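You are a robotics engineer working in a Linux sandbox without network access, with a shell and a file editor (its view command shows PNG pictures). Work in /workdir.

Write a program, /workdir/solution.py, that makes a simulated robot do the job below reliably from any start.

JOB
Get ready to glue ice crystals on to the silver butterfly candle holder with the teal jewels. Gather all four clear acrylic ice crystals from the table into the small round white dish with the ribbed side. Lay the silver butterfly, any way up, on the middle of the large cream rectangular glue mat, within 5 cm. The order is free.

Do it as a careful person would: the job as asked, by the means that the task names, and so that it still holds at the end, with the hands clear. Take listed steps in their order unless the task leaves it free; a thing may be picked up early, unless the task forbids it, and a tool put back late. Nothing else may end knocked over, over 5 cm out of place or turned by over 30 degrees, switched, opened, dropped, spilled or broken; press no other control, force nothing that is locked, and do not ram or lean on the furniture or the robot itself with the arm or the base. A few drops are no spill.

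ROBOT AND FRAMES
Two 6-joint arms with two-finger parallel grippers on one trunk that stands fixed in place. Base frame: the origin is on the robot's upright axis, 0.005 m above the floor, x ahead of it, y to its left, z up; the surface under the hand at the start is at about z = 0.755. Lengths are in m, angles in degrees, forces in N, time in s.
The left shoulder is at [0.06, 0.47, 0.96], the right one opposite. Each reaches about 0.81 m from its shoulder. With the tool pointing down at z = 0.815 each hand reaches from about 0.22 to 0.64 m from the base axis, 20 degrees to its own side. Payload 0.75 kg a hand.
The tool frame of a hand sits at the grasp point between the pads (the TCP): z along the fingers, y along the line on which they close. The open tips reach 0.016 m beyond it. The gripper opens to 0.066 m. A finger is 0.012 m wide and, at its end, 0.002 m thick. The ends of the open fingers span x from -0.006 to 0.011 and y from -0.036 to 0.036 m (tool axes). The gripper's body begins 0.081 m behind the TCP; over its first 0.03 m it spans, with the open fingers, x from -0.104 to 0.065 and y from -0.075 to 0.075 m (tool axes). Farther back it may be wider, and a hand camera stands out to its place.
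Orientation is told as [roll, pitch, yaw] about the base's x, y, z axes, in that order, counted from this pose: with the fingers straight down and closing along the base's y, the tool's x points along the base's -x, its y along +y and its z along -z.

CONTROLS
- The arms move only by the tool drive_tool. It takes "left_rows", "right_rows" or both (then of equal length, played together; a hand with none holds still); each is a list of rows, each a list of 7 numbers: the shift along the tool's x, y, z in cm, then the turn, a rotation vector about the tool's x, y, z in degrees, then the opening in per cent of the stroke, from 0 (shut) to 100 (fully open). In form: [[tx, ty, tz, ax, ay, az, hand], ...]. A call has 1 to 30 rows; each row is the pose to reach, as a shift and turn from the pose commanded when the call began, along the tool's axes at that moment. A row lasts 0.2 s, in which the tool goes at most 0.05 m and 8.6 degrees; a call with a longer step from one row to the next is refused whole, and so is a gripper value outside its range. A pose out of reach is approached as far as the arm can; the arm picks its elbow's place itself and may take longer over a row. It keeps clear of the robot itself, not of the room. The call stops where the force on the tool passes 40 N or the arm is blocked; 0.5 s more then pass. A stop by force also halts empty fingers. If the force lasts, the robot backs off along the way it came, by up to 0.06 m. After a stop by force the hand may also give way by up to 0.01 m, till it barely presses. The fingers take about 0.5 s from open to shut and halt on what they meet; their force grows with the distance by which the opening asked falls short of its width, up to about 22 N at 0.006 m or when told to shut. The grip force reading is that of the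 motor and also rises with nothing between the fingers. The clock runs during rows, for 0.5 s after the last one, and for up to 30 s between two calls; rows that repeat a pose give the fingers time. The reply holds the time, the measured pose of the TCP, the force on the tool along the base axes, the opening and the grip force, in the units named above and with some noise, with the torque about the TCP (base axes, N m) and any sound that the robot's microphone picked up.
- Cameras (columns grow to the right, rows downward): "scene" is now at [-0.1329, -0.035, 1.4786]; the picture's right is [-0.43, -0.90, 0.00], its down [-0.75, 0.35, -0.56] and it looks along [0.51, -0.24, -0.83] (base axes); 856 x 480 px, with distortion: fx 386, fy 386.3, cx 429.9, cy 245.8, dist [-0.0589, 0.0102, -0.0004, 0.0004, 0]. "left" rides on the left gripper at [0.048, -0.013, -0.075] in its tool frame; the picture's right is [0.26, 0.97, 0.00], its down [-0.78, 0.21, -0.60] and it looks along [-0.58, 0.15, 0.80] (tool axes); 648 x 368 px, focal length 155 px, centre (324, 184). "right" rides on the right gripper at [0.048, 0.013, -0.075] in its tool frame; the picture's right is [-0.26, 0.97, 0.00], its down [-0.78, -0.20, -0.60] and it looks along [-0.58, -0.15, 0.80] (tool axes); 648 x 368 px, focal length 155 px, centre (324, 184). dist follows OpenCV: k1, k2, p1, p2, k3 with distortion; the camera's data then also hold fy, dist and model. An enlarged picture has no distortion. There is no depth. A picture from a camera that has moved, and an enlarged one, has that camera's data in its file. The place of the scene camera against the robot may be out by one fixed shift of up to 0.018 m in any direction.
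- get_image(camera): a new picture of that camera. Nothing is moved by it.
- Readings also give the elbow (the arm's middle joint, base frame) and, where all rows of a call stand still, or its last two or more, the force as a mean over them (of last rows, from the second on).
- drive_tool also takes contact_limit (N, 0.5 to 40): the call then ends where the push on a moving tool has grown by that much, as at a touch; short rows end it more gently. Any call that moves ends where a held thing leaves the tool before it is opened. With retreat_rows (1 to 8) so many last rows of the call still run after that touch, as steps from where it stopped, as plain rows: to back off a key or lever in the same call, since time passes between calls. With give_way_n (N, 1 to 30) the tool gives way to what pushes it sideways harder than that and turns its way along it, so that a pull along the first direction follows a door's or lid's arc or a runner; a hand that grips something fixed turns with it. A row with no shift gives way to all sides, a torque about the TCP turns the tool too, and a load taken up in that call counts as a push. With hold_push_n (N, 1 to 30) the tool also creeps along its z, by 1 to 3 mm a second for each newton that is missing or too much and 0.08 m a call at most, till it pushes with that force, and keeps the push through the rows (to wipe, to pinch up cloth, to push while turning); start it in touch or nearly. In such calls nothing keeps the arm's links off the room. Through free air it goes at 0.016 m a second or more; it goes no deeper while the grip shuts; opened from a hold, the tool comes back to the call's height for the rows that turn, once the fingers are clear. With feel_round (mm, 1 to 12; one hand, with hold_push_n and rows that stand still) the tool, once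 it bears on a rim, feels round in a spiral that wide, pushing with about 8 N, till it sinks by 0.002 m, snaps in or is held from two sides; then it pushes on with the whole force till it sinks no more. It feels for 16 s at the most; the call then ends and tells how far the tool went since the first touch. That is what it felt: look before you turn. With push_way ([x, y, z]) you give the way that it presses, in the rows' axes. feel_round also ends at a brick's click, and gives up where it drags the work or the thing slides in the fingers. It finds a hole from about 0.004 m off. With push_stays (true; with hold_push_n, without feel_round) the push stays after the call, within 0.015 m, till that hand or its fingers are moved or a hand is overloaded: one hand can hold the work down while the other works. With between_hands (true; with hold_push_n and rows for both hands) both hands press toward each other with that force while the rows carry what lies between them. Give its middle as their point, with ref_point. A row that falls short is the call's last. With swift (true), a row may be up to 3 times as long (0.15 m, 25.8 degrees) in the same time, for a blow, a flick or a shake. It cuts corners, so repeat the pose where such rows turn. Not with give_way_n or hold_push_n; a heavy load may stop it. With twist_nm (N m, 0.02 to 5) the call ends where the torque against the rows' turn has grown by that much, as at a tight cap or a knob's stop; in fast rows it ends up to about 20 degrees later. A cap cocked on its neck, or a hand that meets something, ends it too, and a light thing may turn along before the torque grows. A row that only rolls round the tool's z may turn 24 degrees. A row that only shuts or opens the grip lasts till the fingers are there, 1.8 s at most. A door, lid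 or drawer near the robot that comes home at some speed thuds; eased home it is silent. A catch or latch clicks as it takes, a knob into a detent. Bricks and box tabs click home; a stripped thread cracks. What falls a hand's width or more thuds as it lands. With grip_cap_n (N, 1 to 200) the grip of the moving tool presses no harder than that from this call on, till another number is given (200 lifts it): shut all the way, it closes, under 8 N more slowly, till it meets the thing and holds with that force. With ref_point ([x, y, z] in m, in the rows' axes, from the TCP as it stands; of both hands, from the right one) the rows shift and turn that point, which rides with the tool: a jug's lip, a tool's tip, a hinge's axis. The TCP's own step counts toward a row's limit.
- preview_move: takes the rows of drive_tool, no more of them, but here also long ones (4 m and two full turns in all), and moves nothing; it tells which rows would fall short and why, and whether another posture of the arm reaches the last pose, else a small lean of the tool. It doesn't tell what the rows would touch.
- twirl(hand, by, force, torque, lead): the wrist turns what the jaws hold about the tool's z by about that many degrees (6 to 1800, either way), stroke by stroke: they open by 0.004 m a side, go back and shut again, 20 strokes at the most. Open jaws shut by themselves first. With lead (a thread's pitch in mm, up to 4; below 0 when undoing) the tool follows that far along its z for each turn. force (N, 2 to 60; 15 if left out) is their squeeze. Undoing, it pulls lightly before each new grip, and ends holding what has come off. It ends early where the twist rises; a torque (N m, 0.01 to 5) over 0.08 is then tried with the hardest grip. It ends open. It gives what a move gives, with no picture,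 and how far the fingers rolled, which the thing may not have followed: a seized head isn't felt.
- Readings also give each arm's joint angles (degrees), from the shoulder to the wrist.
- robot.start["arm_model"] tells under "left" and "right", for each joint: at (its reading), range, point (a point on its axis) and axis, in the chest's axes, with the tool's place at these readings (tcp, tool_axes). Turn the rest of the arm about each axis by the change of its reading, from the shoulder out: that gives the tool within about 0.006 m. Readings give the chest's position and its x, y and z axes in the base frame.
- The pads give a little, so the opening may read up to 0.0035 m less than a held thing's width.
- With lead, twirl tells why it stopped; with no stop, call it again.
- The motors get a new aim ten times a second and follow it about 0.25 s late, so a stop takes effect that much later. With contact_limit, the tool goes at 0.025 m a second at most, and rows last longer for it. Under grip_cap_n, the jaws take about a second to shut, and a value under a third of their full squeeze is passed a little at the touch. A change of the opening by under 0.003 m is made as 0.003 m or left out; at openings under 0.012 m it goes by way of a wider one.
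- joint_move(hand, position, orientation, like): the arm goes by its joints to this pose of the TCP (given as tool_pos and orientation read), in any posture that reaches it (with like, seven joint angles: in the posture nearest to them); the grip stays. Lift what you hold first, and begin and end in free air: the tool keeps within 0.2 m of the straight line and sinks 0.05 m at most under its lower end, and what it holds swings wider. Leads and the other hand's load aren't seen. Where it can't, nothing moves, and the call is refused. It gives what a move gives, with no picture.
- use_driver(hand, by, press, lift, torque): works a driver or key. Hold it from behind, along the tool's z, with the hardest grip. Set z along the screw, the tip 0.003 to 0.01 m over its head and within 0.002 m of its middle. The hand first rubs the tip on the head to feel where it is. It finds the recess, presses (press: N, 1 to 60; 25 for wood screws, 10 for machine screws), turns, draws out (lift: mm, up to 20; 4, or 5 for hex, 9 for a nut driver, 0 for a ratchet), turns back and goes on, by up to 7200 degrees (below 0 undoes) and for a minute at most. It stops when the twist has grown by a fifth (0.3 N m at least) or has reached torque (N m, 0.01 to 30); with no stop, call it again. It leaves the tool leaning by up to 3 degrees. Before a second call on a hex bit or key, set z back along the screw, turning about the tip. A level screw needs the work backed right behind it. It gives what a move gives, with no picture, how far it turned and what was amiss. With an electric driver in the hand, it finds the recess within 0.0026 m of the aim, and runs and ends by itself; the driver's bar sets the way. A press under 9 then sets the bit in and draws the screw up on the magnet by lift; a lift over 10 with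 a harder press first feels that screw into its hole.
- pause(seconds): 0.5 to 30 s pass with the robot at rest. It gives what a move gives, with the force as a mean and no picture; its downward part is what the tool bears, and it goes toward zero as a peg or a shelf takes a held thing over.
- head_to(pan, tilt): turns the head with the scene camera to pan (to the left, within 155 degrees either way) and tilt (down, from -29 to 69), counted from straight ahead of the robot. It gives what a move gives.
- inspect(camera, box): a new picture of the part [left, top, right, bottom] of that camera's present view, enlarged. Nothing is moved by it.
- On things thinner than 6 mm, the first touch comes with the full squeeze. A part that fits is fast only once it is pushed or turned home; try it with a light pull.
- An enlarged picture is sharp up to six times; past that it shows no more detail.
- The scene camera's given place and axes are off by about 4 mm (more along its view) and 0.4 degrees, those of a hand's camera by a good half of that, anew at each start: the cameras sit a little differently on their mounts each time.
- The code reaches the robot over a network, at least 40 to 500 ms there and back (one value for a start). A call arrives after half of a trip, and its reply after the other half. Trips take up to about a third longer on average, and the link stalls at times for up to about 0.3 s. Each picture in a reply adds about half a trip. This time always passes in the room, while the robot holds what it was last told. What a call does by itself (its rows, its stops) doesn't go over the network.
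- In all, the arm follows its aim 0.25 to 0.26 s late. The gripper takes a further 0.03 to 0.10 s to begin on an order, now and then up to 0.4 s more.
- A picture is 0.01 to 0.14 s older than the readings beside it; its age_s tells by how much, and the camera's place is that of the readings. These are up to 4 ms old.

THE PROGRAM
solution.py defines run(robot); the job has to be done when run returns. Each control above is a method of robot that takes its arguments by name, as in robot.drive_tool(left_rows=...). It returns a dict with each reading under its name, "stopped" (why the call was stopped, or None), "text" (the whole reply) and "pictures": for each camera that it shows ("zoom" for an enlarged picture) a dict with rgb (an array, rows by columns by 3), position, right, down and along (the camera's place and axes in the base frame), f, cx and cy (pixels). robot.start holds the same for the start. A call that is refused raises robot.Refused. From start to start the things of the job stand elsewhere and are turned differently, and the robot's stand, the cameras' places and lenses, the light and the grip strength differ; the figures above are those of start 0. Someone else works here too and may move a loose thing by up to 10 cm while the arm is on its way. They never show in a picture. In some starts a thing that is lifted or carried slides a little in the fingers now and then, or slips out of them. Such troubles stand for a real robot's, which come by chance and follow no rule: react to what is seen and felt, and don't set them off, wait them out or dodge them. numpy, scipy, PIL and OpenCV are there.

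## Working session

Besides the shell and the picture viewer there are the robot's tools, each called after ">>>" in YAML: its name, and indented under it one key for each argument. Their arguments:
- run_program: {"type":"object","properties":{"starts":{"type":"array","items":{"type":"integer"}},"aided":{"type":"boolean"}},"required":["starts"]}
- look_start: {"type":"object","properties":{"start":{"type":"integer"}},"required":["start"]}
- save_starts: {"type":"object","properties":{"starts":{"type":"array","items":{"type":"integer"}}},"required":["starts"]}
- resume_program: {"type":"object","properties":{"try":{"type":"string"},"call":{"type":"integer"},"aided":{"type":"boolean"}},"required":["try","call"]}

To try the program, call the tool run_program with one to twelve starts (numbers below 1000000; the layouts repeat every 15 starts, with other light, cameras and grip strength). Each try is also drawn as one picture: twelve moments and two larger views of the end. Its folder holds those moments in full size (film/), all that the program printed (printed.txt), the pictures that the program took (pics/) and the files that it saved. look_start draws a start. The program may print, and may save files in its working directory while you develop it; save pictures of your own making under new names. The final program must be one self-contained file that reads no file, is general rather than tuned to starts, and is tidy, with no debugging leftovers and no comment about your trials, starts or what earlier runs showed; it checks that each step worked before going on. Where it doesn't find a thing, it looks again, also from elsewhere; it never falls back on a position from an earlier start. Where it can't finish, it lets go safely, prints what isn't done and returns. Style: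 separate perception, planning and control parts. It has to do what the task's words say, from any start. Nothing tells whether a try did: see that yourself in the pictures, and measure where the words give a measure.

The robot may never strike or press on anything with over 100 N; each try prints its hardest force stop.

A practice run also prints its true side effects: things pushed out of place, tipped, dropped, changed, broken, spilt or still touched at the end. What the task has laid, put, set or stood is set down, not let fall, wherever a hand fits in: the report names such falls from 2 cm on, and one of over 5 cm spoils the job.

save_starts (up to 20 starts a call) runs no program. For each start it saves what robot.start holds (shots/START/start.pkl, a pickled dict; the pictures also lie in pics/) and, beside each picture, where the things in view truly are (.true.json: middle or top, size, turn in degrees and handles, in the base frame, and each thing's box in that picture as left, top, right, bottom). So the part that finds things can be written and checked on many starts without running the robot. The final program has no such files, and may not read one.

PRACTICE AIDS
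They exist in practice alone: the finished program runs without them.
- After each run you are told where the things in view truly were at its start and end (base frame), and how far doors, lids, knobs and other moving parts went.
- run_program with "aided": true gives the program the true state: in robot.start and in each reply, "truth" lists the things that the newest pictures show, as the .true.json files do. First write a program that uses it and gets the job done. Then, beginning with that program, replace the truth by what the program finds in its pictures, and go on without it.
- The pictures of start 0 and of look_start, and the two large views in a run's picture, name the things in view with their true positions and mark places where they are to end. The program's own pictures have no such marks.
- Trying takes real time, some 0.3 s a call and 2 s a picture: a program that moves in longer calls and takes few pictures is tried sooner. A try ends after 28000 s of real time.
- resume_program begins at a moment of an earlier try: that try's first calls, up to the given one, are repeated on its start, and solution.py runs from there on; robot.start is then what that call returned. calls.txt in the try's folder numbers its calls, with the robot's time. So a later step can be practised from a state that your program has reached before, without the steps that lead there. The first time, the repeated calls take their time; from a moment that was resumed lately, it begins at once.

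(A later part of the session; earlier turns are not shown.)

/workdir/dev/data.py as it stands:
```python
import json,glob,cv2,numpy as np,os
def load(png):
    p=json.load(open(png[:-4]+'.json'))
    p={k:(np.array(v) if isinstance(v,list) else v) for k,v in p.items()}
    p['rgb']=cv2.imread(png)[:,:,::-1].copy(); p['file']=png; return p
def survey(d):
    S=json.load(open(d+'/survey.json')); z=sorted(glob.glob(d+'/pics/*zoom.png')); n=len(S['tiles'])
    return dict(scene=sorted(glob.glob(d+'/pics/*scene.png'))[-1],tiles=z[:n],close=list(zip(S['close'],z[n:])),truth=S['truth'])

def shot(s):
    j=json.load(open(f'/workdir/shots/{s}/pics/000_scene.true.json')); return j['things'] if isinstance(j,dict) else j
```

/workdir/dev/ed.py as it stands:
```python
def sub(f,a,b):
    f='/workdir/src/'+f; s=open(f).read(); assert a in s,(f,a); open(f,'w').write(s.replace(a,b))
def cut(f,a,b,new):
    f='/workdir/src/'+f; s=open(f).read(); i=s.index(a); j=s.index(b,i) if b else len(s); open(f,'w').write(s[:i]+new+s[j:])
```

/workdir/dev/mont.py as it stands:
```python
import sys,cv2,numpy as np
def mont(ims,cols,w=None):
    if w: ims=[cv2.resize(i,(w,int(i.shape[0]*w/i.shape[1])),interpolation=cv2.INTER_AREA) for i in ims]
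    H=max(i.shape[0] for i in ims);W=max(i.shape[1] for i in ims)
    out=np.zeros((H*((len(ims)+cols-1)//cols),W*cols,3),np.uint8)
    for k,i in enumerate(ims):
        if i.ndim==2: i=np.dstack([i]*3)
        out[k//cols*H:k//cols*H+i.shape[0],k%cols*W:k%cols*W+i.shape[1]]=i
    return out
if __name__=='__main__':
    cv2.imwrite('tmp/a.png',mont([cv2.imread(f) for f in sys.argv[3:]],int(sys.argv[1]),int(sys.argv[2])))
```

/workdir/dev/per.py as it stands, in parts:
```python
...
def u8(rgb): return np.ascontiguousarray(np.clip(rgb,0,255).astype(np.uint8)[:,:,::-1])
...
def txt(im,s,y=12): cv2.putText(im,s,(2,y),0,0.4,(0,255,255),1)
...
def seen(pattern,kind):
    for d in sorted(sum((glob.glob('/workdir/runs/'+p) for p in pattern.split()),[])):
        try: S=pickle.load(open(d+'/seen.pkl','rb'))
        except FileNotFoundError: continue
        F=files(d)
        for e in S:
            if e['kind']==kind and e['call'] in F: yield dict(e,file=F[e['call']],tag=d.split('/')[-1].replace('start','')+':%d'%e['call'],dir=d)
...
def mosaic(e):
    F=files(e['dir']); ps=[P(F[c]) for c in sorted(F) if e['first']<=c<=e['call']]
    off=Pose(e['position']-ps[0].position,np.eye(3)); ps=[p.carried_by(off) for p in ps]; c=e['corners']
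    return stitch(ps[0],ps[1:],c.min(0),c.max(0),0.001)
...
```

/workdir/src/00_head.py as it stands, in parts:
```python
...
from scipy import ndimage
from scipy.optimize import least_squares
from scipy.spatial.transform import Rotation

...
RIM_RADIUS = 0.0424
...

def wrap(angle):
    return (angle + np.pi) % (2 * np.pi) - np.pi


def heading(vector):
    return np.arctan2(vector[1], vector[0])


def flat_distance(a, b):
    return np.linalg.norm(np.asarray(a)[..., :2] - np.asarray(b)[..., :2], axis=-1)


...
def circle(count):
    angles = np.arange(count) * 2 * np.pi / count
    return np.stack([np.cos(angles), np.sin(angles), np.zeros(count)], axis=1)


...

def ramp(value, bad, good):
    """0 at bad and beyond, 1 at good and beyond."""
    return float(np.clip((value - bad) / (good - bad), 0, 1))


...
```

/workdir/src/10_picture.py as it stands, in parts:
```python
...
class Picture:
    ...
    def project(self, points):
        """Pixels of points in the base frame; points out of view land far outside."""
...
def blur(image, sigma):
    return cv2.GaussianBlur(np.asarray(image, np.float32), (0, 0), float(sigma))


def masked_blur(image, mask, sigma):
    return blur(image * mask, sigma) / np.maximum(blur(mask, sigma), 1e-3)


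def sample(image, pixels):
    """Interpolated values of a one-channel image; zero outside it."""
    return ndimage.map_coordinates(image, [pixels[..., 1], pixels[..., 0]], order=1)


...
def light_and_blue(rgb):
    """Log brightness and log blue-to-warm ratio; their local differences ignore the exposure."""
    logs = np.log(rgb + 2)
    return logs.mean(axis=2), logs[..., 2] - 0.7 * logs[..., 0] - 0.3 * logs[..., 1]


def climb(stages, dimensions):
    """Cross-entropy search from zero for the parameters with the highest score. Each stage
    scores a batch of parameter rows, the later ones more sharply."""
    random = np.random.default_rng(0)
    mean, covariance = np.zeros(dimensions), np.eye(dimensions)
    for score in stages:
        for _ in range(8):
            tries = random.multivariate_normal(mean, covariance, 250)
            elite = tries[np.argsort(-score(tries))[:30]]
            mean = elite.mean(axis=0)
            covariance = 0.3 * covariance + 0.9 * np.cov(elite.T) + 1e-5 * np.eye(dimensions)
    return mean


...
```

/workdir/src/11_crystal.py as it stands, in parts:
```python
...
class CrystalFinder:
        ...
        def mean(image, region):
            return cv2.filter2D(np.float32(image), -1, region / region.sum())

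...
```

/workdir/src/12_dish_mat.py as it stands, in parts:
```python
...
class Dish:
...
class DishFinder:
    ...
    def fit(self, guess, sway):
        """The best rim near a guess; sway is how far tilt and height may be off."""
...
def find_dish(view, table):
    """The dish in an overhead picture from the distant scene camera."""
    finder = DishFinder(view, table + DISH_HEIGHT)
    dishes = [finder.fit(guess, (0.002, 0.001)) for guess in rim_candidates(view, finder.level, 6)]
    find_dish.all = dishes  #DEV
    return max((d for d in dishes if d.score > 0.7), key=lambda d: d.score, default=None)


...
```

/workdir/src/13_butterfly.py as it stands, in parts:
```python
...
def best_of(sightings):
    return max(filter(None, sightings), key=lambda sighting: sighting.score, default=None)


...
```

```bash
cd /workdir && cat src/12_dish_mat.py src/13_butterfly.py src/14_scene.py
```

```text
@dataclass
class Dish:
    rim: np.ndarray
    score: float


def correlate_points(image, offsets):
    """For each pixel, the mean of the image at the given offsets from it."""
    reach = int(np.abs(offsets).max()) + 2
    kernel = np.zeros((2 * reach + 1,) * 2, np.float32)
    cells = np.round(offsets + reach).astype(int)
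    np.add.at(kernel, (cells[:, 1], cells[:, 0]), 1 / len(offsets))
    return cv2.filter2D(np.float32(image), -1, kernel, borderType=cv2.BORDER_CONSTANT)


def rim_candidates(view, level, count):
    """The middles of thin bright rings of the rim's size in an overhead picture."""
    mm = view.scale_at(at_height(view.position, level)) / 1000
    light, blue = light_and_blue(blur(view.rgb, 0.8 * mm))
    usual = np.median(blue[light >= np.percentile(light, 60)])
    white = (np.abs(blue - usual) < 0.15) & (light > np.percentile(light, 90) - 1.0)
    ridges = []
    for direction in circle(24)[:12, :2]:
        dx, dy = np.round(4.5 * mm * direction).astype(int)
        ahead, behind = (light - np.roll(light, (s * dy, s * dx), axis=(0, 1)) for s in (-1, 1))
        ahead, behind = np.clip(ahead / 0.08, -1, 1), np.clip(behind / 0.08, -1, 1)
        ridges += [(direction, white * (0.7 * behind + 0.3 * np.abs(ahead))),
                   (-direction, white * (0.7 * ahead + 0.3 * np.abs(behind)))]
    score = np.zeros_like(light)
    for direction, ridge in ridges:
        dx, dy = np.round(RIM_RADIUS * 1000 * mm * direction).astype(int)
        score += np.roll(ridge, (-dy, -dx), axis=(0, 1)) / len(ridges)
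    return [view.on_level(pixel, level) for pixel in peaks(score, int(20 * mm), 0.2, count)]


class DishFinder:
    """Finds the dish in an overhead picture by its rim: a bright ring with a sharp outer edge,
    darker within, and calm outside except where the ribbed wall shows."""
    SPOKES = circle(72)

    def __init__(self, view, level):
        self.view, self.level = view, level
        self.mm = mm = view.scale_at(at_height(view.position, level)) / 1000
        self.light, _ = light_and_blue(view.rgb)
        self.clear = cv2.erode(np.float32(self.light > np.percentile(self.light, 90) - 1.1),
                               np.ones((int(7 * mm) | 1,) * 2))
        fine = blur(self.light, max(0.5 * mm, 0.7)) - blur(self.light, 1.2 * mm)
        sharp = np.hypot(*np.gradient(fine * mm))
        self.edges = np.minimum(np.log1p(sharp / 0.004) / 2.5, 1)

    def evidence(self, light, edges, middles, tilts):
        """For each candidate rim and spoke: how well it fits, and whether it is in clear view."""
        spokes = self.SPOKES @ turned(np.c_[tilts, np.zeros(len(tilts))]).transpose(0, 2, 1)

        def at(image, radius):
            return sample(image, self.view.project(middles[:, None] + radius * spokes))

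        walled = np.sum(spokes * (self.view.position - middles)[:, None], axis=2) > 0.058
        top = at(light, RIM_RADIUS)
        fit = (at(edges, DISH_RADIUS) - np.where(walled, 0.3, at(edges, DISH_RADIUS + 0.004))
               + 0.5 * np.tanh((top - at(light, RIM_RADIUS - 0.0045)) / 0.12)
               + 0.2 * np.tanh((top - at(light, 0.03)) / 0.1))
        return fit, at(self.clear, DISH_RADIUS)

    def fit(self, guess, sway):
        """The best rim near a guess; sway is how far tilt and height may be off."""
        sight = (guess - self.view.position) / (guess[2] - self.view.position[2])
        shifts = np.array([[0.004, 0, 0], [0, 0.004, 0], sway[1] * sight])

        def score(light, edges, tries):
            fit, clear = self.evidence(light, edges, guess + tries[:, :3] @ shifts, tries[:, 3:] * sway[0])
            return (np.sum(fit * clear, axis=1) / np.maximum(clear.sum(axis=1), 45)
                    - 0.004 * np.sum(tries[:, 2:] ** 2, axis=1))

        stages = [partial(score, blur(self.light, width * self.mm), blur(self.edges, width * self.mm))
                  for width in (1.5, 0.5)]
        best = climb(stages, 5)
        self.tilt = np.degrees(best[3:] * sway[0])  #DEV
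        return Dish(guess + best[:3] @ shifts, stages[-1](best[None])[0])


def find_dish(view, table):
    """The dish in an overhead picture from the distant scene camera."""
    finder = DishFinder(view, table + DISH_HEIGHT)
    dishes = [finder.fit(guess, (0.002, 0.001)) for guess in rim_candidates(view, finder.level, 6)]
    find_dish.all = dishes  #DEV
    return max((d for d in dishes if d.score > 0.7), key=lambda d: d.score, default=None)


def find_dish_near(picture, expected):
    """The dish in a hand camera's picture, close to where its rim is expected."""
    finder = DishFinder(picture.overhead(expected, 0.2, 0.0005), expected[2])
    guesses = [expected] + rim_candidates(finder.view, finder.level, 3)
    dish = max((finder.fit(guess, (0.05, 0.005)) for guess in guesses), key=lambda d: d.score)
    return dish if dish.score > 0.55 else None


@dataclass
class Mat:
    middle: np.ndarray
    yaw: float
    score: float

    def distance(self, points):
        """How far points lie outside the mat; negative inside."""
        local = (points - self.middle) @ about_z(self.yaw)
        return np.max(np.abs(local[..., :2]) - np.array(MAT_SIZE) / 2, axis=-1)


def find_mat(view, table):
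    """The rectangle of the mat's size that is yellower than the table along its sides."""
    step = 0.003
    corners = view.on_level([[0, 0], view.size - 1], table)
    view = view.overhead(corners.mean(axis=0), np.abs(corners[1] - corners[0])[:2], step)
    light, blue = light_and_blue(blur(view.rgb, 0.8))
    bright = light > np.percentile(light, 90) - 0.6
    best = Mat(None, 0.0, 0.0)
    for yaw in np.radians(np.arange(0, 180, 3)):
        sides = []
        for k in range(4):
            outward, along = about_z(yaw + k * np.pi / 2)[:2, :2].T
            dx, dy = np.round(3 * outward).astype(int)
            (blue_in, light_in, bright_in), (blue_out, light_out, _) = (
                [np.roll(image, (s * dy, s * dx), axis=(0, 1)) for image in (blue, light, bright)]
                for s in (1, -1))
            edge = (np.clip((blue_out - blue_in) / 0.06, -1, 1) * bright_in
                    * (np.abs(light_in - light_out) < 0.45))
            run = np.linspace(-0.45, 0.45, 40)[:, None] * MAT_SIZE[1 - k % 2]
            sides.append(correlate_points(edge, (outward * MAT_SIZE[k % 2] / 2 + run * along) / step))
        score = np.tensordot([0.2, 0.4, 0.25, 0.15], np.sort(sides, axis=0), 1)
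        if score.max() > best.score:
            row, column = np.unravel_index(score.argmax(), score.shape)
            best = Mat(view.on_level([column, row], table), yaw, score.max())
            find_mat.map = score  #DEV
    return best if best.score > 0.42 else None


def find_bare_table(view, dish):
    """A mask of the calm surface that the dish stands on."""
    light, blue = light_and_blue(blur(view.rgb, 1.5))
    around = view.project(dish.rim - DISH_HEIGHT * UP + 0.085 * circle(60))
    calm = ((np.hypot(*np.gradient(light)) < 0.012)
            & (np.abs(blue - np.median(sample(blue, around))) < 0.1)
            & (light > np.median(sample(light, around)) - 0.5))
    labels, _ = ndimage.label(ndimage.binary_erosion(calm, iterations=2))
    touching = ndimage.map_coordinates(labels, around.T[::-1], order=0)
    return np.isin(labels, touching[touching > 0])


@dataclass
class Butterfly(Pose):
    score: float = 0.0

    @property
    def middle(self):
        return self.place_of(BUTTERFLY_MIDDLE)


BUTTERFLY_HULL = np.vstack([FOOT_RADIUS * circle(18), JEWELS[::2], WING_EDGE, WING_EDGE * [1, -1, 1]])
RESTING_AXES = about_y(np.radians(113)) @ about_z(np.pi)


def tealness(rgb):
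    smooth = blur(rgb, 0.7)
    grey = smooth.mean(axis=2)
    white = np.median(smooth[grey >= np.percentile(grey, 70)], axis=0) + 1
    red, green, blue = np.moveaxis(smooth / white, 2, 0)
    return np.float32((np.minimum(green, blue) - red) / (green + blue + 0.3))


class ButterflyFinder:
    """Finds the butterfly by matching the pattern of its teal jewels."""

    def __init__(self, picture, near):
        self.picture = picture
        self.mm = picture.scale_at(near) / 1000
        self.tealness = tealness(picture.rgb)
        self.teal = np.float32(self.tealness > 0.065)

    def response(self, width_mm):
        """Close to 1 on rows of jewels, 0 on plain or solid teal areas, negative beside rows."""
        sigma = width_mm * self.mm
        band = blur(self.teal, sigma) - blur(self.teal, 2 * sigma + 1.5 * self.mm)
        return np.clip(band / (0.75 / (1 + width_mm)), -0.5, 1)

    def match(self, response, origins, axes):
        """The score of each pose; jewels that face away from the camera count little."""
        points = origins[:, None] + JEWELS @ axes.transpose(0, 2, 1)
        facing = np.sum(JEWEL_NORMALS @ axes.transpose(0, 2, 1)
                        * unit(self.picture.position - points), axis=2)
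        weights = np.clip(2.5 * facing + 0.25, 0, 1)
        hits = sample(response, self.picture.project(points))
        return np.sum(weights * hits, axis=1) / np.maximum(weights.sum(axis=1), 30)

    def resting_guesses(self, table, count):
        """The best matches among poses in which the butterfly rests on the table."""
        response = self.response(2.5)
        anchors = peaks(blur(response, self.mm), max(int(2 * self.mm), 2), 0.3, 1500)
        if not len(anchors):
            return []
        height = table - (BUTTERFLY_HULL @ RESTING_AXES[2]).min()
        guesses = []
        for yaw in np.radians(np.arange(0, 360, 6)):
            axes = about_z(yaw) @ RESTING_AXES
            origins = np.vstack([self.picture.on_level(anchors, height + jewel[2]) - jewel
                                 for jewel in JEWELS[[1, 5, 8, 17, 38]] @ axes.T])
            scores = self.match(response, origins, axes[None])
            guesses.append(Butterfly(origins[scores.argmax()], axes, scores.max()))
        return sorted(guesses, key=lambda guess: -guess.score)[:count]

    def refine(self, guess, sway):
        """The best pose near a guess; sway is how far tilt and height may be off."""
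        spread = np.array([0.006, 0.006, sway[1], sway[0], sway[0], 0.07])
        pivot = JEWELS.mean(axis=0)

        def poses(tries):
            axes = turned(tries[:, 3:] * spread[3:]) @ guess.axes
            return guess.place_of(pivot) + tries[:, :3] * spread[:3] - axes @ pivot, axes

        def score(response, tries):
            return self.match(response, *poses(tries)) - 0.004 * np.sum(tries[:, 2:5] ** 2, axis=1)

        stages = [partial(score, self.response(width)) for width in (3.0, 1.8, 1.0)]
        best = climb(stages, 6)[None]
        origins, axes = poses(best)
        return Butterfly(origins[0], axes[0], stages[-1](best)[0])

    def jewel_centres(self):
        """The pixels in the middles of the teal jewels, with their glints filled in."""
        strongest = ndimage.maximum_filter(self.tealness, int(6 * self.mm))
        jewels = np.clip(self.tealness / np.maximum(0.65 * strongest, 0.09), 0, 1)
        solid = jewels > 0.6
        jewels[ndimage.binary_dilation(ndimage.binary_fill_holes(solid) & ~solid)] = 1
        blobs = blur(jewels, 1.5 * self.mm) - blur(jewels, 2.3 * self.mm)
        return peaks(blobs, int(4 * self.mm), 0.06, 300)

    def pin_down(self, guess):
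        """Match single jewels of a close view, from many starts round a guess. The score is the
        number of jewels that fit."""
        centres = self.jewel_centres()
        if len(centres) < 8:
            return Butterfly(guess.position, guess.axes)
        rays, camera = unit(self.picture.rays(centres)), self.picture.position
        random, count, pivot = np.random.default_rng(0), 150, JEWELS.mean(axis=0)
        middles = guess.place_of(pivot) + random.normal(0, 0.004, (count, 3))
        axes = turned(random.normal(0, 0.05, (count, 3))) @ guess.axes
        facing = np.sum(JEWEL_NORMALS @ guess.axes.T * unit(camera - guess.place_of(JEWELS)), axis=1)
        for tolerance in np.geomspace(0.004, 0.0005, 16):
            arms = (JEWELS[facing > 0.1] - pivot) @ axes.transpose(0, 2, 1)
            sights = middles[:, None] + arms - camera
            nearest = rays[np.argmax(sights @ rays.T, axis=2)]
            across = np.eye(3) - nearest[..., None] * nearest[..., None, :]
            errors = np.einsum("njab,njb->nja", across, sights)
            weights = np.exp(-0.5 * np.sum(errors ** 2, axis=2) / tolerance ** 2)
            slopes = np.concatenate([across, np.cross(arms[:, :, None], across)], axis=3)
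            normal = np.einsum("nj,njak,njal->nkl", weights, slopes, slopes)
            pull = np.einsum("nj,njak,nja->nk", weights, slopes, errors)
            steps = -np.linalg.solve(normal + np.diag([0.03] * 3 + [2e-4] * 3), pull[..., None])[..., 0]
            middles, axes = middles + steps[:, :3], turned(steps[:, 3:]) @ axes
        best = weights.sum(axis=1).argmax()
        self.info = (np.nonzero(facing > 0.1)[0], nearest[best], weights[best], np.sort(weights.sum(axis=1))[::-1])  #DEV
        return Butterfly(middles[best] - axes[best] @ pivot, axes[best], weights[best].sum())


def best_of(sightings):
    return max(filter(None, sightings), key=lambda sighting: sighting.score, default=None)


def find_butterfly(view, table):
    """The resting butterfly in an overhead picture from the scene camera."""
    finder = ButterflyFinder(view, at_height(view.position, table + 0.035))
    guesses = finder.resting_guesses(table, 3)
    for sway in ((0.01, 0.003), (0.2, 0.003)):
        butterfly = best_of(finder.refine(guess, sway) for guess in guesses)
        if butterfly and butterfly.score > 0.6:
            return butterfly
    return None


def find_butterfly_near(picture, expected):
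    """The butterfly in a hand camera's picture, close to the expected pose."""
    middle = expected.place_of(JEWELS.mean(axis=0))
    finder = ButterflyFinder(picture.facing(middle, 0.2, 0.00035), middle)
    butterfly = best_of(map(finder.pin_down, [expected, finder.refine(expected, (0.07, 0.007))]))
    if butterfly.score < 18:
        wider = best_of(finder.refine(expected.shifted(0.018 * way), (0.07, 0.007)) for way in circle(6))
        butterfly = best_of([butterfly, finder.pin_down(wider)])
    find_butterfly_near.last = butterfly  #DEV
    return butterfly if butterfly.score > 12 else None


@dataclass
class Scene:
    """What is known of the table and the things on it."""
    table: float
    crystals: list = field(default_factory=list)
    dish: Dish = None
    mat: Mat = None
    butterfly: Butterfly = None
    camera: np.ndarray = None
    spots: np.ndarray = field(default_factory=lambda: np.zeros((0, 3)))
    room: np.ndarray = field(default_factory=lambda: np.zeros(0))

    def read(self, view, with_crystals):
        """Add what an overhead picture shows; of two sightings the clearer one is kept."""
        self.dish = best_of([self.dish, find_dish(view, self.table)])
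        self.mat = best_of([self.mat, find_mat(view, self.table)])
        self.butterfly = best_of([self.butterfly, find_butterfly(view, self.table)])
        if not self.dish:
            return
        self.camera, free = view.position, self.read_room(view)
        if with_crystals:
            found = find_crystals(view, self.table + CRYSTAL_HEIGHT / 2, free)
            self.crystals = distinct(self.crystals + [c for c in found if not self.covered(view, c.position)])

    def blind_spots(self):
        """Places on the table that the dish or the robot's platform hides from the scene camera."""
        behind_dish = self.dish.rim + 0.068 * unit(at_height(self.dish.rim - self.camera, 0))
        x, y = PLATFORM_CORNER[:2] + 0.035
        border = np.array([(x, v, 0) for v in np.linspace(-y, y, 21)]
                          + [(u, v, 0) for u in np.linspace(-x, x, 8)[:-1] for v in (-y, y)])
        border = border[(self.margin(border) > -0.07) & (flat_distance(border, self.dish.rim) < 0.4)]
        spots = sorted([behind_dish, *border], key=lambda spot: flat_distance(spot, self.dish.rim))
        return [at_height(spot, self.table + CRYSTAL_HEIGHT / 2) for spot in spots]

    def in_dish(self, point):
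        return flat_distance(point, self.dish.rim) < RIM_RADIUS

    def covered(self, view, point):
        """Whether the dish or the butterfly stands between the camera and a point."""
        bodies = [self.butterfly.place_of(BUTTERFLY_HULL)] if self.butterfly else []
        if self.dish:
            rim = self.dish.rim + RIM_RADIUS * circle(24)
            bodies.append(np.vstack([rim, rim - DISH_HEIGHT * UP]))
        return any(cv2.pointPolygonTest(cv2.convexHull(np.float32(view.project(body))),
                                        tuple(view.project(point)), False) > 0 for body in bodies)

    def read_room(self, view):
        """Note spots on the table or the mat, each with the radius that is free around it.
        Gives the mask of the free surface."""
        points = view.on_level(np.stack(np.meshgrid(*map(np.arange, view.size)), axis=-1), self.table)
        free = find_bare_table(view, self.dish)
        if self.mat:
            free |= self.mat.distance(points) < 0.015
        room = ndimage.distance_transform_edt(free) * flat_distance(points[0, 0], points[0, 1])
        points, room = points[::20, ::20], room[::20, ::20]
        self.spots = np.vstack([self.spots, points[room > 0.02]])
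        self.room = np.hstack([self.room, room[room > 0.02]])
        return free

    def margin(self, points):
        """How far each point lies inside the free surface; negative outside it."""
        return np.max(self.room - flat_distance(points[:, None], self.spots), axis=1, initial=-1.0)

    def shift(self, offset):
        self.table += offset[2]
        self.spots = self.spots + offset
        self.crystals = [replace(c, position=c.position + offset) for c in self.crystals]
        self.dish = self.dish and replace(self.dish, rim=self.dish.rim + offset)
        self.mat = self.mat and replace(self.mat, middle=self.mat.middle + offset)
        self.butterfly = self.butterfly and self.butterfly.shifted(offset)
```

```bash
cd /workdir && python3 - <<'E'
import re,glob
for f in sorted(glob.glob('runs/01[2-8]_*/log.txt')):
    L=[]
    for l in open(f):
        m=re.search(r'SCENE .*? dish (None|\(array\(\[(.*?)\]\), ([\d.]+))',l)
        if m:
            L.append('-' if m.group(1)=='None' else '%s@%s'%(m.group(3),','.join('%.2f'%float(v) for v in m.group(2).split(',')[:2])))
    if any(x=='-' or float(x.split('@')[0])<0.92 for x in L): print(f.split('/')[1],' '.join(L))
E
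```

```text
012_start14 0.95@0.51,0.17 0.92@0.50,0.16 0.89@0.50,0.16
012_start8 0.93@0.48,0.11 0.84@0.46,0.10 0.84@0.46,0.10
012_start9 0.73@0.42,0.03 0.79@0.40,0.04 0.79@0.40,0.04
013_start16 - 1.07@0.25,0.78 - 1.08@0.25,0.76 1.08@0.25,0.76 - 1.01@0.25,0.77 1.01@0.25,0.77 1.01@0.25,0.77 1.01@0.25,0.77 - 1.01@0.25,0.77 - 1.01@0.25,0.77 1.01@0.25,0.77 1.01@0.25,0.77 1.01@0.25,0.77
014_start103 0.98@0.41,0.15 0.91@0.39,0.13 0.91@0.39,0.13
014_start106 0.94@0.43,0.17 0.85@0.42,0.16 0.85@0.42,0.16
014_start16 - 1.07@0.25,0.78 - 1.08@0.25,0.76 1.08@0.25,0.76 - 1.09@0.25,0.76 1.09@0.25,0.76 1.09@0.25,0.76 1.09@0.25,0.76 - 1.07@0.25,0.76 - 1.07@0.25,0.76
016_start9 0.78@0.42,0.03 0.73@0.43,0.03 0.77@0.41,0.03 0.82@0.41,0.03 0.75@0.40,0.04 0.74@0.40,0.04 0.79@0.41,0.04 0.79@0.41,0.04
017_start108 0.95@0.46,0.22 0.93@0.47,0.21 0.93@0.47,0.21 0.89@0.47,0.21 0.89@0.47,0.21 0.89@0.47,0.21 0.89@0.47,0.21 0.96@0.47,0.22 0.92@0.47,0.21 0.92@0.47,0.21
017_start112 0.9@0.40,0.07 0.9@0.85,-0.20 0.9@0.85,-0.20
018_start108 0.94@0.46,0.22 0.88@0.47,0.21 0.88@0.47,0.21
018_start120 0.89@0.49,0.05 0.82@0.47,0.03 0.83@0.47,0.03
018_start121 - 1.12@0.25,0.77 - 1.11@0.25,0.76 1.11@0.25,0.76 - 1.12@0.25,0.76 1.12@0.25,0.76 1.12@0.25,0.76 1.12@0.25,0.76 - 1.12@0.25,0.76 1.12@0.25,0.76 1.12@0.25,0.76 1.12@0.25,0.76 - 1.04@0.25,0.76 0.71@0.79,0.82
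018_start124 0.99@0.49,0.36 0.89@0.47,0.34 0.89@0.47,0.34
018_start125 0.83@0.50,0.18 0.86@0.49,0.17 0.86@0.49,0.17
```

```bash
cd /workdir && cat dev/per.py dev/ed.py dev/build.py; ls runs/017_start112/*.jpg; python3 - <<'E'
import cv2,glob
f=sorted(glob.glob('/workdir/runs/017_start112/map*.jpg'))[1]
im=cv2.imread(f); print(im.shape); cv2.imwrite('/workdir/tmp/m.png',cv2.resize(im,None,fx=0.6,fy=0.6))
E
```

```text
import glob,sys,time,pickle
sys.path.insert(0,'/workdir/dev')
import data
from mont import mont
exec(''.join(open(f).read() for f in sorted(glob.glob('/workdir/src/*.py'))))
np.set_printoptions(suppress=True,linewidth=200,precision=4)
def P(f): return Picture.from_reply(data.load(f))
def T(truth,k): return [t for t in truth if k in t['name'] and 'centre' in t]
def u8(rgb): return np.ascontiguousarray(np.clip(rgb,0,255).astype(np.uint8)[:,:,::-1])
def stretch(rgb,k=700):
    l=np.log(rgb+2); return u8(128+(l-np.median(l,(0,1)))*k)
def poly(im,uv,c=(0,0,255)): cv2.polylines(im,[np.int32(np.round(uv))],True,c,1)
def txt(im,s,y=12): cv2.putText(im,s,(2,y),0,0.4,(0,255,255),1)
def files(d):
    calls=[int(l.split()[0]) for l in open(d+'/calls.txt') if l.split()[3] in('inspect','get_image')]
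    F=sorted((f for f in glob.glob(d+'/pics/*.png') if '/000_' not in f),key=lambda f:int(f.split('/')[-1].split('_')[0]))
    return dict(zip(calls,F))
def seen(pattern,kind):
    for d in sorted(sum((glob.glob('/workdir/runs/'+p) for p in pattern.split()),[])):
        try: S=pickle.load(open(d+'/seen.pkl','rb'))
        except FileNotFoundError: continue
        F=files(d)
        for e in S:
            if e['kind']==kind and e['call'] in F: yield dict(e,file=F[e['call']],tag=d.split('/')[-1].replace('start','')+':%d'%e['call'],dir=d)
def pic(e): return replace(P(e['file']),position=e['position'])
def mosaic(e):
    F=files(e['dir']); ps=[P(F[c]) for c in sorted(F) if e['first']<=c<=e['call']]
    off=Pose(e['position']-ps[0].position,np.eye(3)); ps=[p.carried_by(off) for p in ps]; c=e['corners']
    return stitch(ps[0],ps[1:],c.min(0),c.max(0),0.001)
def links(s=0):
    st=pickle.load(open('/workdir/shots/%d/start.pkl'%s,'rb')); return [Linkage(st['arm_model'][k],st['chest position']) for k in('left','right')]
def sub(f,a,b):
    f='/workdir/src/'+f; s=open(f).read(); assert a in s,(f,a); open(f,'w').write(s.replace(a,b))
def cut(f,a,b,new):
    f='/workdir/src/'+f; s=open(f).read(); i=s.index(a); j=s.index(b,i) if b else len(s); open(f,'w').write(s[:i]+new+s[j:])
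import glob,sys,re
src=''.join(open(f).read() for f in sorted(glob.glob('/workdir/src/*.py')))
if 'final' in sys.argv: src=''.join(l for l in src.splitlines(True) if not l.rstrip().endswith('#DEV'))
else:
    src+=open('/workdir/dev/spy.py').read()
    for f in sys.argv[1:]: src+=open(f).read()
open('/workdir/solution.py','w').write(src); compile(src,'s','exec'); print(len(src.splitlines()),'lines')
runs/017_start112/map020.jpg
runs/017_start112/map199.jpg
runs/017_start112/map244.jpg
(2313, 808, 3)
```

View /workdir/tmp/m.png

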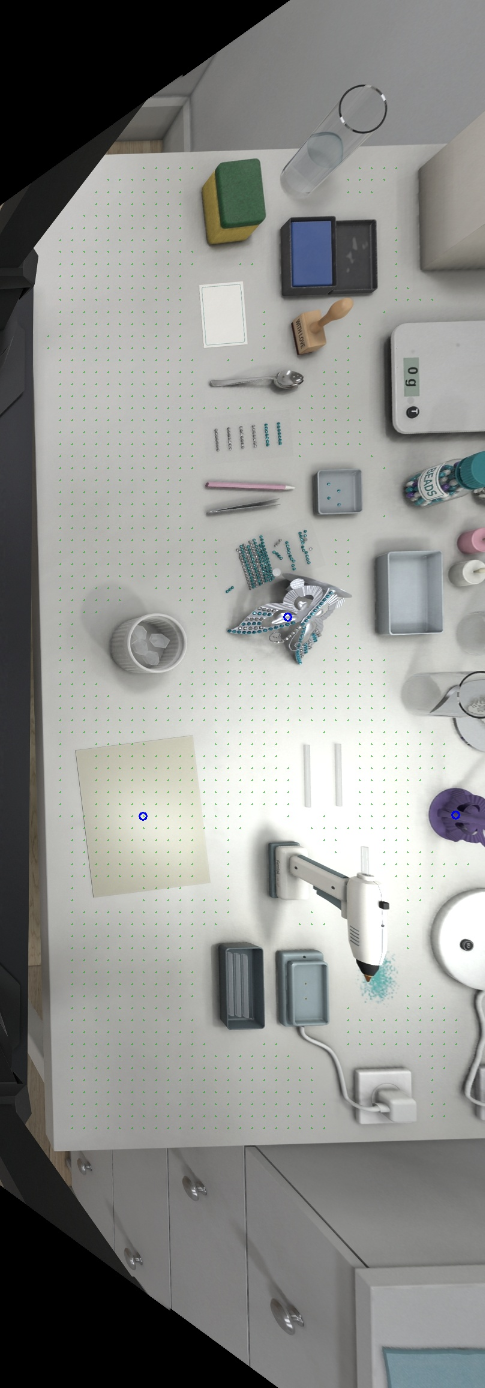

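```bash
cd /workdir/dev && cat > t19.py <<'E'
from per import *
import collections
from multiprocessing import Pool
by=collections.defaultdict(list)
for e in seen('012_* 013_* 014_* 016_* 017_* 018_*','scene'): by[e['dir']].append(e)
E=[]
for d,L in by.items(): E+= L if len(L)<=3 else L[:4]+L[-3:] if len(L)>7 else L
def work(e):
    cv2.setNumThreads(1)
    v=mosaic(e); find_dish(v,e['table']); out=[]
    light,blue=light_and_blue(blur(v.rgb,1))
    for d in sorted(find_dish.all,key=lambda d:-d.score):
        disc=v.project(d.rim+np.vstack([r*circle(24) for r in (0.01,0.02,0.03,0.042)]))
        ring=v.project(d.rim+0.08*circle(48))
        ref=np.percentile(sample(light,ring),75); rb=np.median(sample(blue,ring))
        l=sample(light,disc)-ref; b=sample(blue,disc)-rb
        c=v.project(d.rim).astype(int); crop=cv2.getRectSubPix(u8(v.rgb),(130,130),tuple(map(float,c)))
        out.append(dict(tag=e['tag'],rim=d.rim,score=d.score,l=l,b=b,crop=crop))
    return out
if __name__=='__main__':
    print(len(E))
    with Pool(2) as p: R=p.map(work,E,1)
    pickle.dump(R,open('/workdir/tmp/dish.pkl','wb'))
E
time python3 t19.py
```

```text
242
real	7m59.190s
user	13m58.023s
sys	1m5.677s
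```

```bash
cd /workdir/dev && cat > t20.py <<'E'
from per import *
import re,collections
R=pickle.load(open('/workdir/tmp/dish.pkl','rb'))
true={}
for f in glob.glob('/workdir/runs/01[2-8]_*/log.txt'):
    tag=f.split('/')[-2].replace('start','')
    true[tag]=[np.array(m.group(1).split(),float) for l in open(f) if (m:=re.search(r'\]   dish \[(.*?)\] \[',l))]
Tt,F=[],[]
for L in R:
    hit=False
    for c in L:
        t=true[c['tag'].split(':')[0]]
        c['w']=np.mean((c['l']>-0.8)&(np.abs(c['b'])<0.12))
        ok=t and min(flat_distance(c['rim'],x) for x in t)<0.04
        if ok and not hit: Tt.append(c); hit=True
        elif not ok: F.append(c)
    if not hit and L: print('no true',L[0]['tag'])
Tt.sort(key=lambda c:c['score']); F.sort(key=lambda c:-c['score'])
for c in Tt[:10]: print('T',c['tag'],'%.2f w %.2f'%(c['score'],c['w']),np.percentile(c['l'],[5,50]).round(2),np.percentile(c['b'],[5,95]).round(2))
print('min w',sorted(round(c['w'],2) for c in Tt)[:10],'l5',sorted(np.percentile(c['l'],5).round(2) for c in Tt)[:5])
for c in F[:20]: print('F',c['tag'],'%.2f w %.2f'%(c['score'],c['w']),np.percentile(c['l'],[5,50]).round(2),np.percentile(c['b'],[5,95]).round(2))
F2=sorted(F,key=lambda c:-c['score']*c['w'])
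print([round(c['score']*c['w'],2) for c in F2[:20]])
ims=[]
for c in Tt[:10]+F[:20]+F2[:10]:
    im=c['crop'].copy(); txt(im,'%.2f %.2f'%(c['score'],c['w'])); ims.append(im)
cv2.imwrite('/workdir/tmp/m.png',np.vstack([np.hstack(ims[i:i+10]) for i in range(0,40,10)]))
E
python3 t20.py | sed 's/np.float[0-9]*//g'
```

```text
no true 013_16:27
no true 013_16:126
no true 013_16:616
no true 014_16:27
no true 014_16:125
no true 014_16:561
no true 018_121:18
no true 018_121:103
no true 018_121:491
no true 018_121:558
T 016_9:88 0.74 w 1.00 [-0.73 -0.34] [-0.01  0.03]
T 016_9:24 0.75 w 0.99 [-0.75 -0.33] [-0.01  0.02]
T 012_9:26 0.77 w 0.99 [-0.71 -0.33] [-0.01  0.02]
T 016_9:148 0.78 w 1.00 [-0.71 -0.32] [-0.02  0.03]
T 016_9:402 0.79 w 0.98 [-0.71 -0.32] [-0.01  0.04]
T 016_9:350 0.79 w 0.97 [-0.71 -0.32] [-0.01  0.04]
T 012_9:237 0.79 w 1.00 [-0.72 -0.31] [-0.01  0.03]
T 016_9:450 0.79 w 0.98 [-0.72 -0.33] [-0.01  0.04]
T 012_9:189 0.80 w 0.99 [-0.72 -0.31] [-0.01  0.03]
T 018_120:188 0.81 w 1.00 [-0.64 -0.24] [-0.03  0.02]
min w [(0.85), (0.85), (0.86), (0.86), (0.88), (0.89), (0.89), (0.9), (0.9), (0.91)] l5 [(-1.7), (-0.93), (-0.9), (-0.89), (-0.89)]
F 018_127:210 0.96 w 0.11 [-2.93 -1.06] [0.07 0.34]
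F 018_127:262 0.96 w 0.11 [-2.97 -1.06] [0.07 0.34]
F 014_103:242 0.95 w 0.08 [-5.45 -1.11] [0.07 0.37]
F 012_13:245 0.93 w 0.10 [-3.28 -1.06] [0.   0.43]
F 014_93:25 0.92 w 0.09 [-1.65 -1.02] [0.04 0.38]
F 012_13:199 0.91 w 0.10 [-3.28 -1.04] [0.   0.44]
F 018_122:23 0.88 w 0.11 [-2.28 -0.99] [0.02 0.34]
F 017_112:199 0.86 w 0.07 [-1.86 -1.05] [0.08 0.39]
F 018_122:193 0.86 w 0.07 [-2.43 -0.97] [0.01 0.35]
F 014_106:26 0.86 w 0.05 [-1.58 -1.01] [0.14 0.35]
F 017_112:244 0.85 w 0.08 [-1.9  -1.06] [0.08 0.37]
F 018_122:246 0.85 w 0.07 [-2.41 -0.98] [0.01 0.35]
F 013_16:572 0.85 w 0.09 [-1.5  -1.12] [0.06 0.39]
F 013_16:51 0.84 w 0.09 [-1.54 -1.12] [0.05 0.39]
F 014_16:503 0.84 w 0.10 [-1.47 -1.12] [0.07 0.39]
F 014_16:150 0.84 w 0.09 [-1.53 -1.13] [0.06 0.39]
F 014_16:51 0.83 w 0.09 [-1.54 -1.12] [0.05 0.39]
F 014_16:586 0.83 w 0.09 [-1.47 -1.12] [0.07 0.39]
F 018_129:25 0.83 w 0.06 [-2.96 -1.09] [0.06 0.44]
F 013_16:151 0.82 w 0.10 [-1.54 -1.12] [0.07 0.4 ]
[(0.54), (0.52), (0.51), (0.51), (0.51), (0.51), (0.5), (0.5), (0.5), (0.5), (0.5), (0.5), (0.5), (0.5), (0.49), (0.49), (0.49), (0.49), (0.49), (0.49)]
```

View /workdir/tmp/m.png

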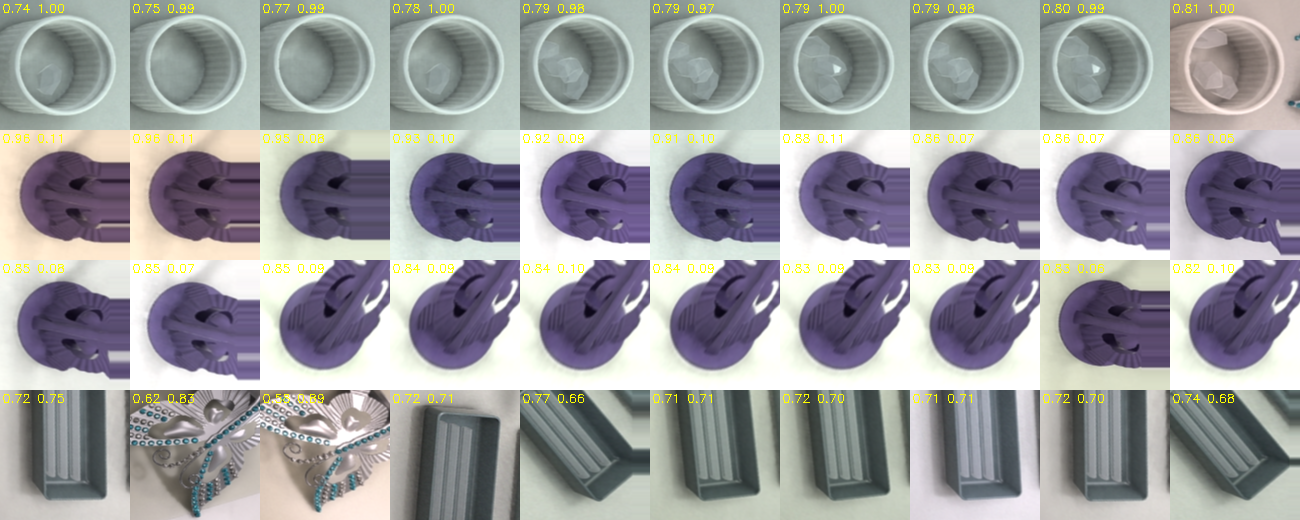

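```bash
cd /workdir/dev && cat >> t20.py <<'E'
print()
for lr,bt in product((-0.25,-0.35,-0.5),(0.06,0.08,0.1)):
    def f(c): return c['score']*np.mean(c['l'][-24:]>lr)*np.mean(np.abs(c['b'])<bt)
    print(lr,bt,np.sort([f(c) for c in Tt])[:6].round(2),np.sort([f(c) for c in F])[::-1][:6].round(2), 'minfactor',np.sort([f(c)/c['score'] for c in Tt])[:4].round(2))
for lr,bt in product((-0.25,-0.35,-0.5),(0.06,0.1)):
    def f(c): return c['score']*np.mean((c['l'][-24:]>lr)&(np.abs(c['b'][-24:])<bt))
    print('rim',lr,bt,np.sort([f(c) for c in Tt])[:6].round(2),np.sort([f(c) for c in F])[::-1][:6].round(2), 'minfactor',np.sort([f(c)/c['score'] for c in Tt])[:4].round(2))
E
python3 t20.py | tail -16
```

```text
-0.25 0.06 [0.56 0.56 0.56 0.57 0.57 0.58] [0.47 0.45 0.44 0.44 0.43 0.43] minfactor [0.67 0.67 0.71 0.71]
-0.25 0.08 [0.56 0.56 0.56 0.57 0.57 0.58] [0.47 0.45 0.44 0.44 0.43 0.43] minfactor [0.67 0.67 0.71 0.71]
-0.25 0.1 [0.56 0.56 0.56 0.57 0.57 0.58] [0.47 0.45 0.44 0.44 0.43 0.43] minfactor [0.67 0.67 0.71 0.71]
-0.35 0.06 [0.69 0.7  0.7  0.7  0.71 0.71] [0.47 0.47 0.47 0.47 0.47 0.46] minfactor [0.75 0.79 0.83 0.88]
-0.35 0.08 [0.69 0.7  0.7  0.7  0.71 0.71] [0.47 0.47 0.47 0.47 0.47 0.46] minfactor [0.75 0.79 0.83 0.88]
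-0.35 0.1 [0.69 0.7  0.7  0.7  0.71 0.71] [0.47 0.47 0.47 0.47 0.47 0.46] minfactor [0.75 0.79 0.83 0.88]
-0.5 0.06 [0.71 0.74 0.75 0.77 0.78 0.78] [0.51 0.51 0.5  0.49 0.49 0.48] minfactor [0.75 0.83 0.92 0.92]
-0.5 0.08 [0.71 0.74 0.75 0.77 0.78 0.78] [0.51 0.51 0.5  0.49 0.49 0.48] minfactor [0.75 0.83 0.92 0.92]
-0.5 0.1 [0.71 0.74 0.75 0.77 0.78 0.78] [0.51 0.51 0.5  0.49 0.49 0.48] minfactor [0.75 0.83 0.92 0.92]
rim -0.25 0.06 [0.56 0.56 0.56 0.57 0.57 0.58] [0.47 0.45 0.44 0.44 0.43 0.43] minfactor [0.67 0.67 0.71 0.71]
rim -0.25 0.1 [0.56 0.56 0.56 0.57 0.57 0.58] [0.47 0.45 0.44 0.44 0.43 0.43] minfactor [0.67 0.67 0.71 0.71]
rim -0.35 0.06 [0.69 0.7  0.7  0.7  0.71 0.71] [0.47 0.47 0.47 0.47 0.47 0.46] minfactor [0.75 0.79 0.83 0.88]
rim -0.35 0.1 [0.69 0.7  0.7  0.7  0.71 0.71] [0.47 0.47 0.47 0.47 0.47 0.46] minfactor [0.75 0.79 0.83 0.88]
rim -0.5 0.06 [0.71 0.74 0.75 0.77 0.78 0.78] [0.51 0.51 0.5  0.49 0.49 0.48] minfactor [0.75 0.83 0.92 0.92]
rim -0.5 0.1 [0.71 0.74 0.75 0.77 0.78 0.78] [0.51 0.51 0.5  0.49 0.49 0.48] minfactor [0.75 0.83 0.92 0.92]
```

```bash
cd /workdir && python3 - <<'E'
import re,glob
S=[]
for f in sorted(glob.glob('runs/01[1-8]_*/log.txt')):
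    for l in open(f):
        if ']   dish [' in l:
            m=re.search(r'\] \[(.*?)\] ([\d.]+)',l)
            S.append((float(m.group(2)) if m else 0,f.split('/')[1],l.strip()[:120]))
S.sort(); print(len(S))
for s in S[:14]: print(s)
E
cat dev/disturb.py
```

```text
337
(0, '016_start9', '[114 192]   dish [0.4931 0.0362 0.8157] None None None')
(0.63, '012_start18', '[93 153]   dish [ 0.4733 -0.0863  0.8154] [-6.2  4.3 -8.8] 0.63 [-6.  1. 17.]')
(0.77, '011_start0', '[120 187]   dish [ 0.4435 -0.1401  0.8069] [-2.3 -1.8 -9.3] 0.77 [-5.  4. 20.]')
(0.77, '012_start10', '[173 250]   dish [0.5034 0.2016 0.8068] [ 3.3  0.8 -2. ] 0.77 [ 1.  6. 23.]')
(0.79, '011_start6', '[96 165]   dish [0.456  0.1014 0.8126] [ 1.8  0.2 -3.5] 0.79 [ 1.  7. 22.]')
(0.82, '011_start5', '[109 149]   dish [0.4762 0.1762 0.8013] [ 3.5 -1.2 -4.6] 0.82 [ 4.  5. 19.]')
(0.84, '011_start4', '[605 918]   dish [0.4755 0.1497 0.8131] [ 1.6  2.6 -0.7] 0.84 [-1.  2. 24.]')
(0.84, '011_start5', '[184 242]   dish [0.4747 0.1795 0.8014] [ 1.2 -0.9 -3.3] 0.84 [ 1.  5. 20.]')
(0.85, '012_start18', '[56 94]   dish [ 0.4718 -0.0807  0.8163] [-2.4  0.5 -4.9] 0.85 [-4.  3. 21.]')
(0.85, '016_start7', '[77 155]   dish [0.2994 0.0618 0.7974] [86.8 15.6 -8.2] 0.85 [ 2.  9. 15.]')
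(0.86, '011_start3', '[334 535]   dish [ 0.4302 -0.1291  0.7974] [-2.6  0.6 -6.4] 0.86 [-3.  3. 17.]')
(0.9, '011_start4', '[137 207]   dish [0.4762 0.1503 0.8131] [ 2.3  0.6 -0.9] 0.90 [ 0. -0. 24.]')
(0.92, '011_start6', '[174 294]   dish [0.453  0.1021 0.8128] [ 5.8 -1.1 -5.5] 0.92 [ 4.  7. 20.]')
(0.93, '011_start1', '[106 178]   dish [0.4222 0.1635 0.7999] [-0.7  1.8 -2. ] 0.93 [-0.  0. 21.]')

_survey=Job.survey; _carry=Job.carry_crystal; _D=dict(n=0,bf=0,drop=0)
def _rng(job):
    if 'rng' not in _D: _D['rng']=np.random.default_rng(int(abs(sum(job.robot.start['left_joint angles']))*10))
    return _D['rng']
def _off(job,name):
    r=_rng(job); o=r.uniform(.03,.1)*about_z(r.uniform(0,6.3))[:,0]; note('DISTURB',name,o); return o
def _survey2(self,complete,with_crystals):
    _survey(self,complete,with_crystals); s=self.scene; _D['n']+=1
    if _D['n']==1 and s.crystals: s.crystals[0].position=s.crystals[0].position+_off(self,'crystal')
    if _D['n']==2 and s.dish: s.dish=replace(s.dish,rim=s.dish.rim+_off(self,'dish'))
    if self.gathered>=4 and not _D['bf'] and s.butterfly: _D['bf']=1; s.butterfly=s.butterfly.shifted(_off(self,'bf'))
    elif _D['bf']==1 and s.mat: _D['bf']=2; s.mat=replace(s.mat,middle=s.mat.middle+_off(self,'mat'))
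def _carry2(self,arm,goal):
    if self.gathered==2 and not _D['drop']:
        _D['drop']=1; path=plan_crystal_carry(arm.linkage,self.scene,arm.pose,goal); k=int(_rng(self).integers(12,25)); note('DISTURB drop',k)
        arm.move(path[0],.008); arm.travel(path[:k],.02); arm.open_to(.03); arm.shut(10); arm.holding=False; arm.in_step=False
        raise Setback('simulated slip')
    _carry(self,arm,goal)
Job.survey=_survey2; Job.carry_crystal=_carry2
```

```bash
cd /workdir/dev && python3 - <<'E'
from ed import *
sub('12_dish_mat.py','self.light, _ = light_and_blue(view.rgb)','self.light, self.blue = light_and_blue(view.rgb)')
sub('12_dish_mat.py','''        return Dish(guess + best[:3] @ shifts, stages[-1](best[None])[0])

''','''        return Dish(guess + best[:3] @ shifts, stages[-1](best[None])[0])

    def whiteness(self, dish):
        """The share of a rim that is as pale as the table round it."""
        rim, around = (self.view.project(dish.rim + radius * self.SPOKES) for radius in (RIM_RADIUS, 0.08))
        light, blue = blur(self.light, self.mm), blur(self.blue, self.mm)
        return np.mean((sample(light, rim) > np.percentile(sample(light, around), 75) - 0.5)
                       & (np.abs(sample(blue, rim) - np.median(sample(blue, around))) < 0.1))

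''')
sub('12_dish_mat.py','''    find_dish.all = dishes  #DEV
    return max((d for d in dishes if d.score > 0.7), key=lambda d: d.score, default=None)''','''    dishes = [replace(dish, score=dish.score * finder.whiteness(dish)) for dish in dishes]
    find_dish.all = dishes  #DEV
    return best_of(dish for dish in dishes if dish.score > 0.59)''')
sub('12_dish_mat.py','''max((finder.fit(guess, (0.05, 0.005)) for guess in guesses), key=lambda d: d.score)''','''best_of(finder.fit(guess, (0.05, 0.005)) for guess in guesses)''')
sub('13_butterfly.py','''def best_of(sightings):
    return max(filter(None, sightings), key=lambda sighting: sighting.score, default=None)


''','')
sub('10_picture.py','''def masked_blur(image, mask, sigma):
    return blur(image * mask, sigma) / np.maximum(blur(mask, sigma), 1e-3)


''','')
sub('10_picture.py','''def climb(''','''def best_of(sightings):
    return max(filter(None, sightings), key=lambda sighting: sighting.score, default=None)


def climb(''')
sub('00_head.py','from scipy.optimize import least_squares\n','')
cut('00_head.py','def ramp(','@dataclass','')
cut('00_head.py','def wrap(','def heading','')
E
cd .. && grep -n "wrap(\|ramp(\|masked_blur\|least_squares" src/*.py; cat > solution.py <<'E'
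def run(robot):
    for k, v in robot.start.items():
        if k not in ("pictures", "arm_model", "text", "truth"):
            print(k, v)
E
```

```text
(no output)
```

>>> resume_program:
  try: "018_start124"
  call: 3

```text
start 124: the program ran to its end; ended at 9 s after 0 calls; force stops 0; side effects: none; picture: runs/019_start124/film.png
truly, at the start (base frame, m): acrylic ice crystal middle [0.365, 0.401, 0.772], turned -16.0 degrees; bead dish top [0.461, 0.35, 0.773], turned 100.0 degrees; acrylic ice crystal middle [0.463, 0.615, 0.772], turned 173.0 degrees; acrylic ice crystal middle [0.403, 0.552, 0.772], turned 23.0 degrees; acrylic ice crystal middle [0.3, 0.456, 0.772], turned 124.0 degrees; jewelled butterfly candle holder middle [0.624, 0.353, 0.784], turned 159.0 degrees; silicone glue mat middle [0.423, 0.091, 0.766], turned -164.0 degrees; bead dish middle [0.461, 0.35, 0.788], turned 100.0 degrees; tweezers middle [0.557, 0.525, 0.77], turned 12.0 degrees; tweezers leg middle [0.55, 0.528, 0.77], turned to -0.0 degrees (shut 0.0, open 4.0); wax gem picker middle [0.567, 0.561, 0.769], turned 1.0 degrees; large rhinestone sheet middle [0.602, 0.449, 0.765], turned -68.0 degrees; spare rhinestone sheet middle [0.56, 0.641, 0.765], turned -81.0 degrees; hot glue stick middle [0.658, -0.022, 0.877], turned -85.0 degrees; glue gun trigger middle [0.661, -0.062, 0.841], slid to -0.0 (shut 0.0, open 0.008); cordless glue gun middle [0.663, -0.08, 0.829], turned -85.0 degrees
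truly, at the end (base frame, m): acrylic ice crystal middle [0.365, 0.401, 0.772], turned -16.0 degrees; bead dish top [0.461, 0.35, 0.773], turned 100.0 degrees; acrylic ice crystal middle [0.463, 0.615, 0.772], turned 173.0 degrees; acrylic ice crystal middle [0.403, 0.552, 0.772], turned 23.0 degrees; acrylic ice crystal middle [0.3, 0.456, 0.772], turned 124.0 degrees; jewelled butterfly candle holder middle [0.624, 0.353, 0.784], turned 159.0 degrees; silicone glue mat middle [0.423, 0.091, 0.766], turned -164.0 degrees
truly, parts that move: tweezers leg turns from 0 (shut) to 4 (open) degrees: -0 at the start, -0 to -0 on the way, -0 at the end; glue gun trigger slides from 0 (shut) to 8 (open) mm: -0 at the start, -0 to -0 on the way, -0 at the end
stopped None
time_s 9.2
left_tool_pos [0.0601, 0.719, 1.0199]
left_orientation [0.1, -0.1, 89.9]
left_ft_force [1.1, 11.0, 2.1]
left_ft_torque [-0.3, -0.08, -0.06]
left_grip_width 0.066
left_grasp_force 0.0
left_joint angles [-89.9, -20.3, 0.0, 118.4, -0.1, 81.8, 0.0]
left_elbow [0.0601, 0.4221, 1.2619]
right_tool_pos [0.2698, 0.0002, 1.069]
right_orientation [0.0, 1.2, 64.1]
right_ft_force [5.1, 11.7, 9.6]
right_ft_torque [0.28, -0.1, -0.03]
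right_grip_width 0.066
right_grasp_force 0.0
right_joint angles [65.9, 52.8, 0.0, 1.7, 0.1, 126.7, 1.8]
right_elbow [0.1721, -0.219, 1.0939]
chest position [-0.0001, -0.0003, 0.9602]
chest axes [[1.0, 0.0, 0.0], [0.0, 1.0, 0.0], [0.0, 0.0, 1.0]]
head pan, tilt [22.2, 46.3]
```

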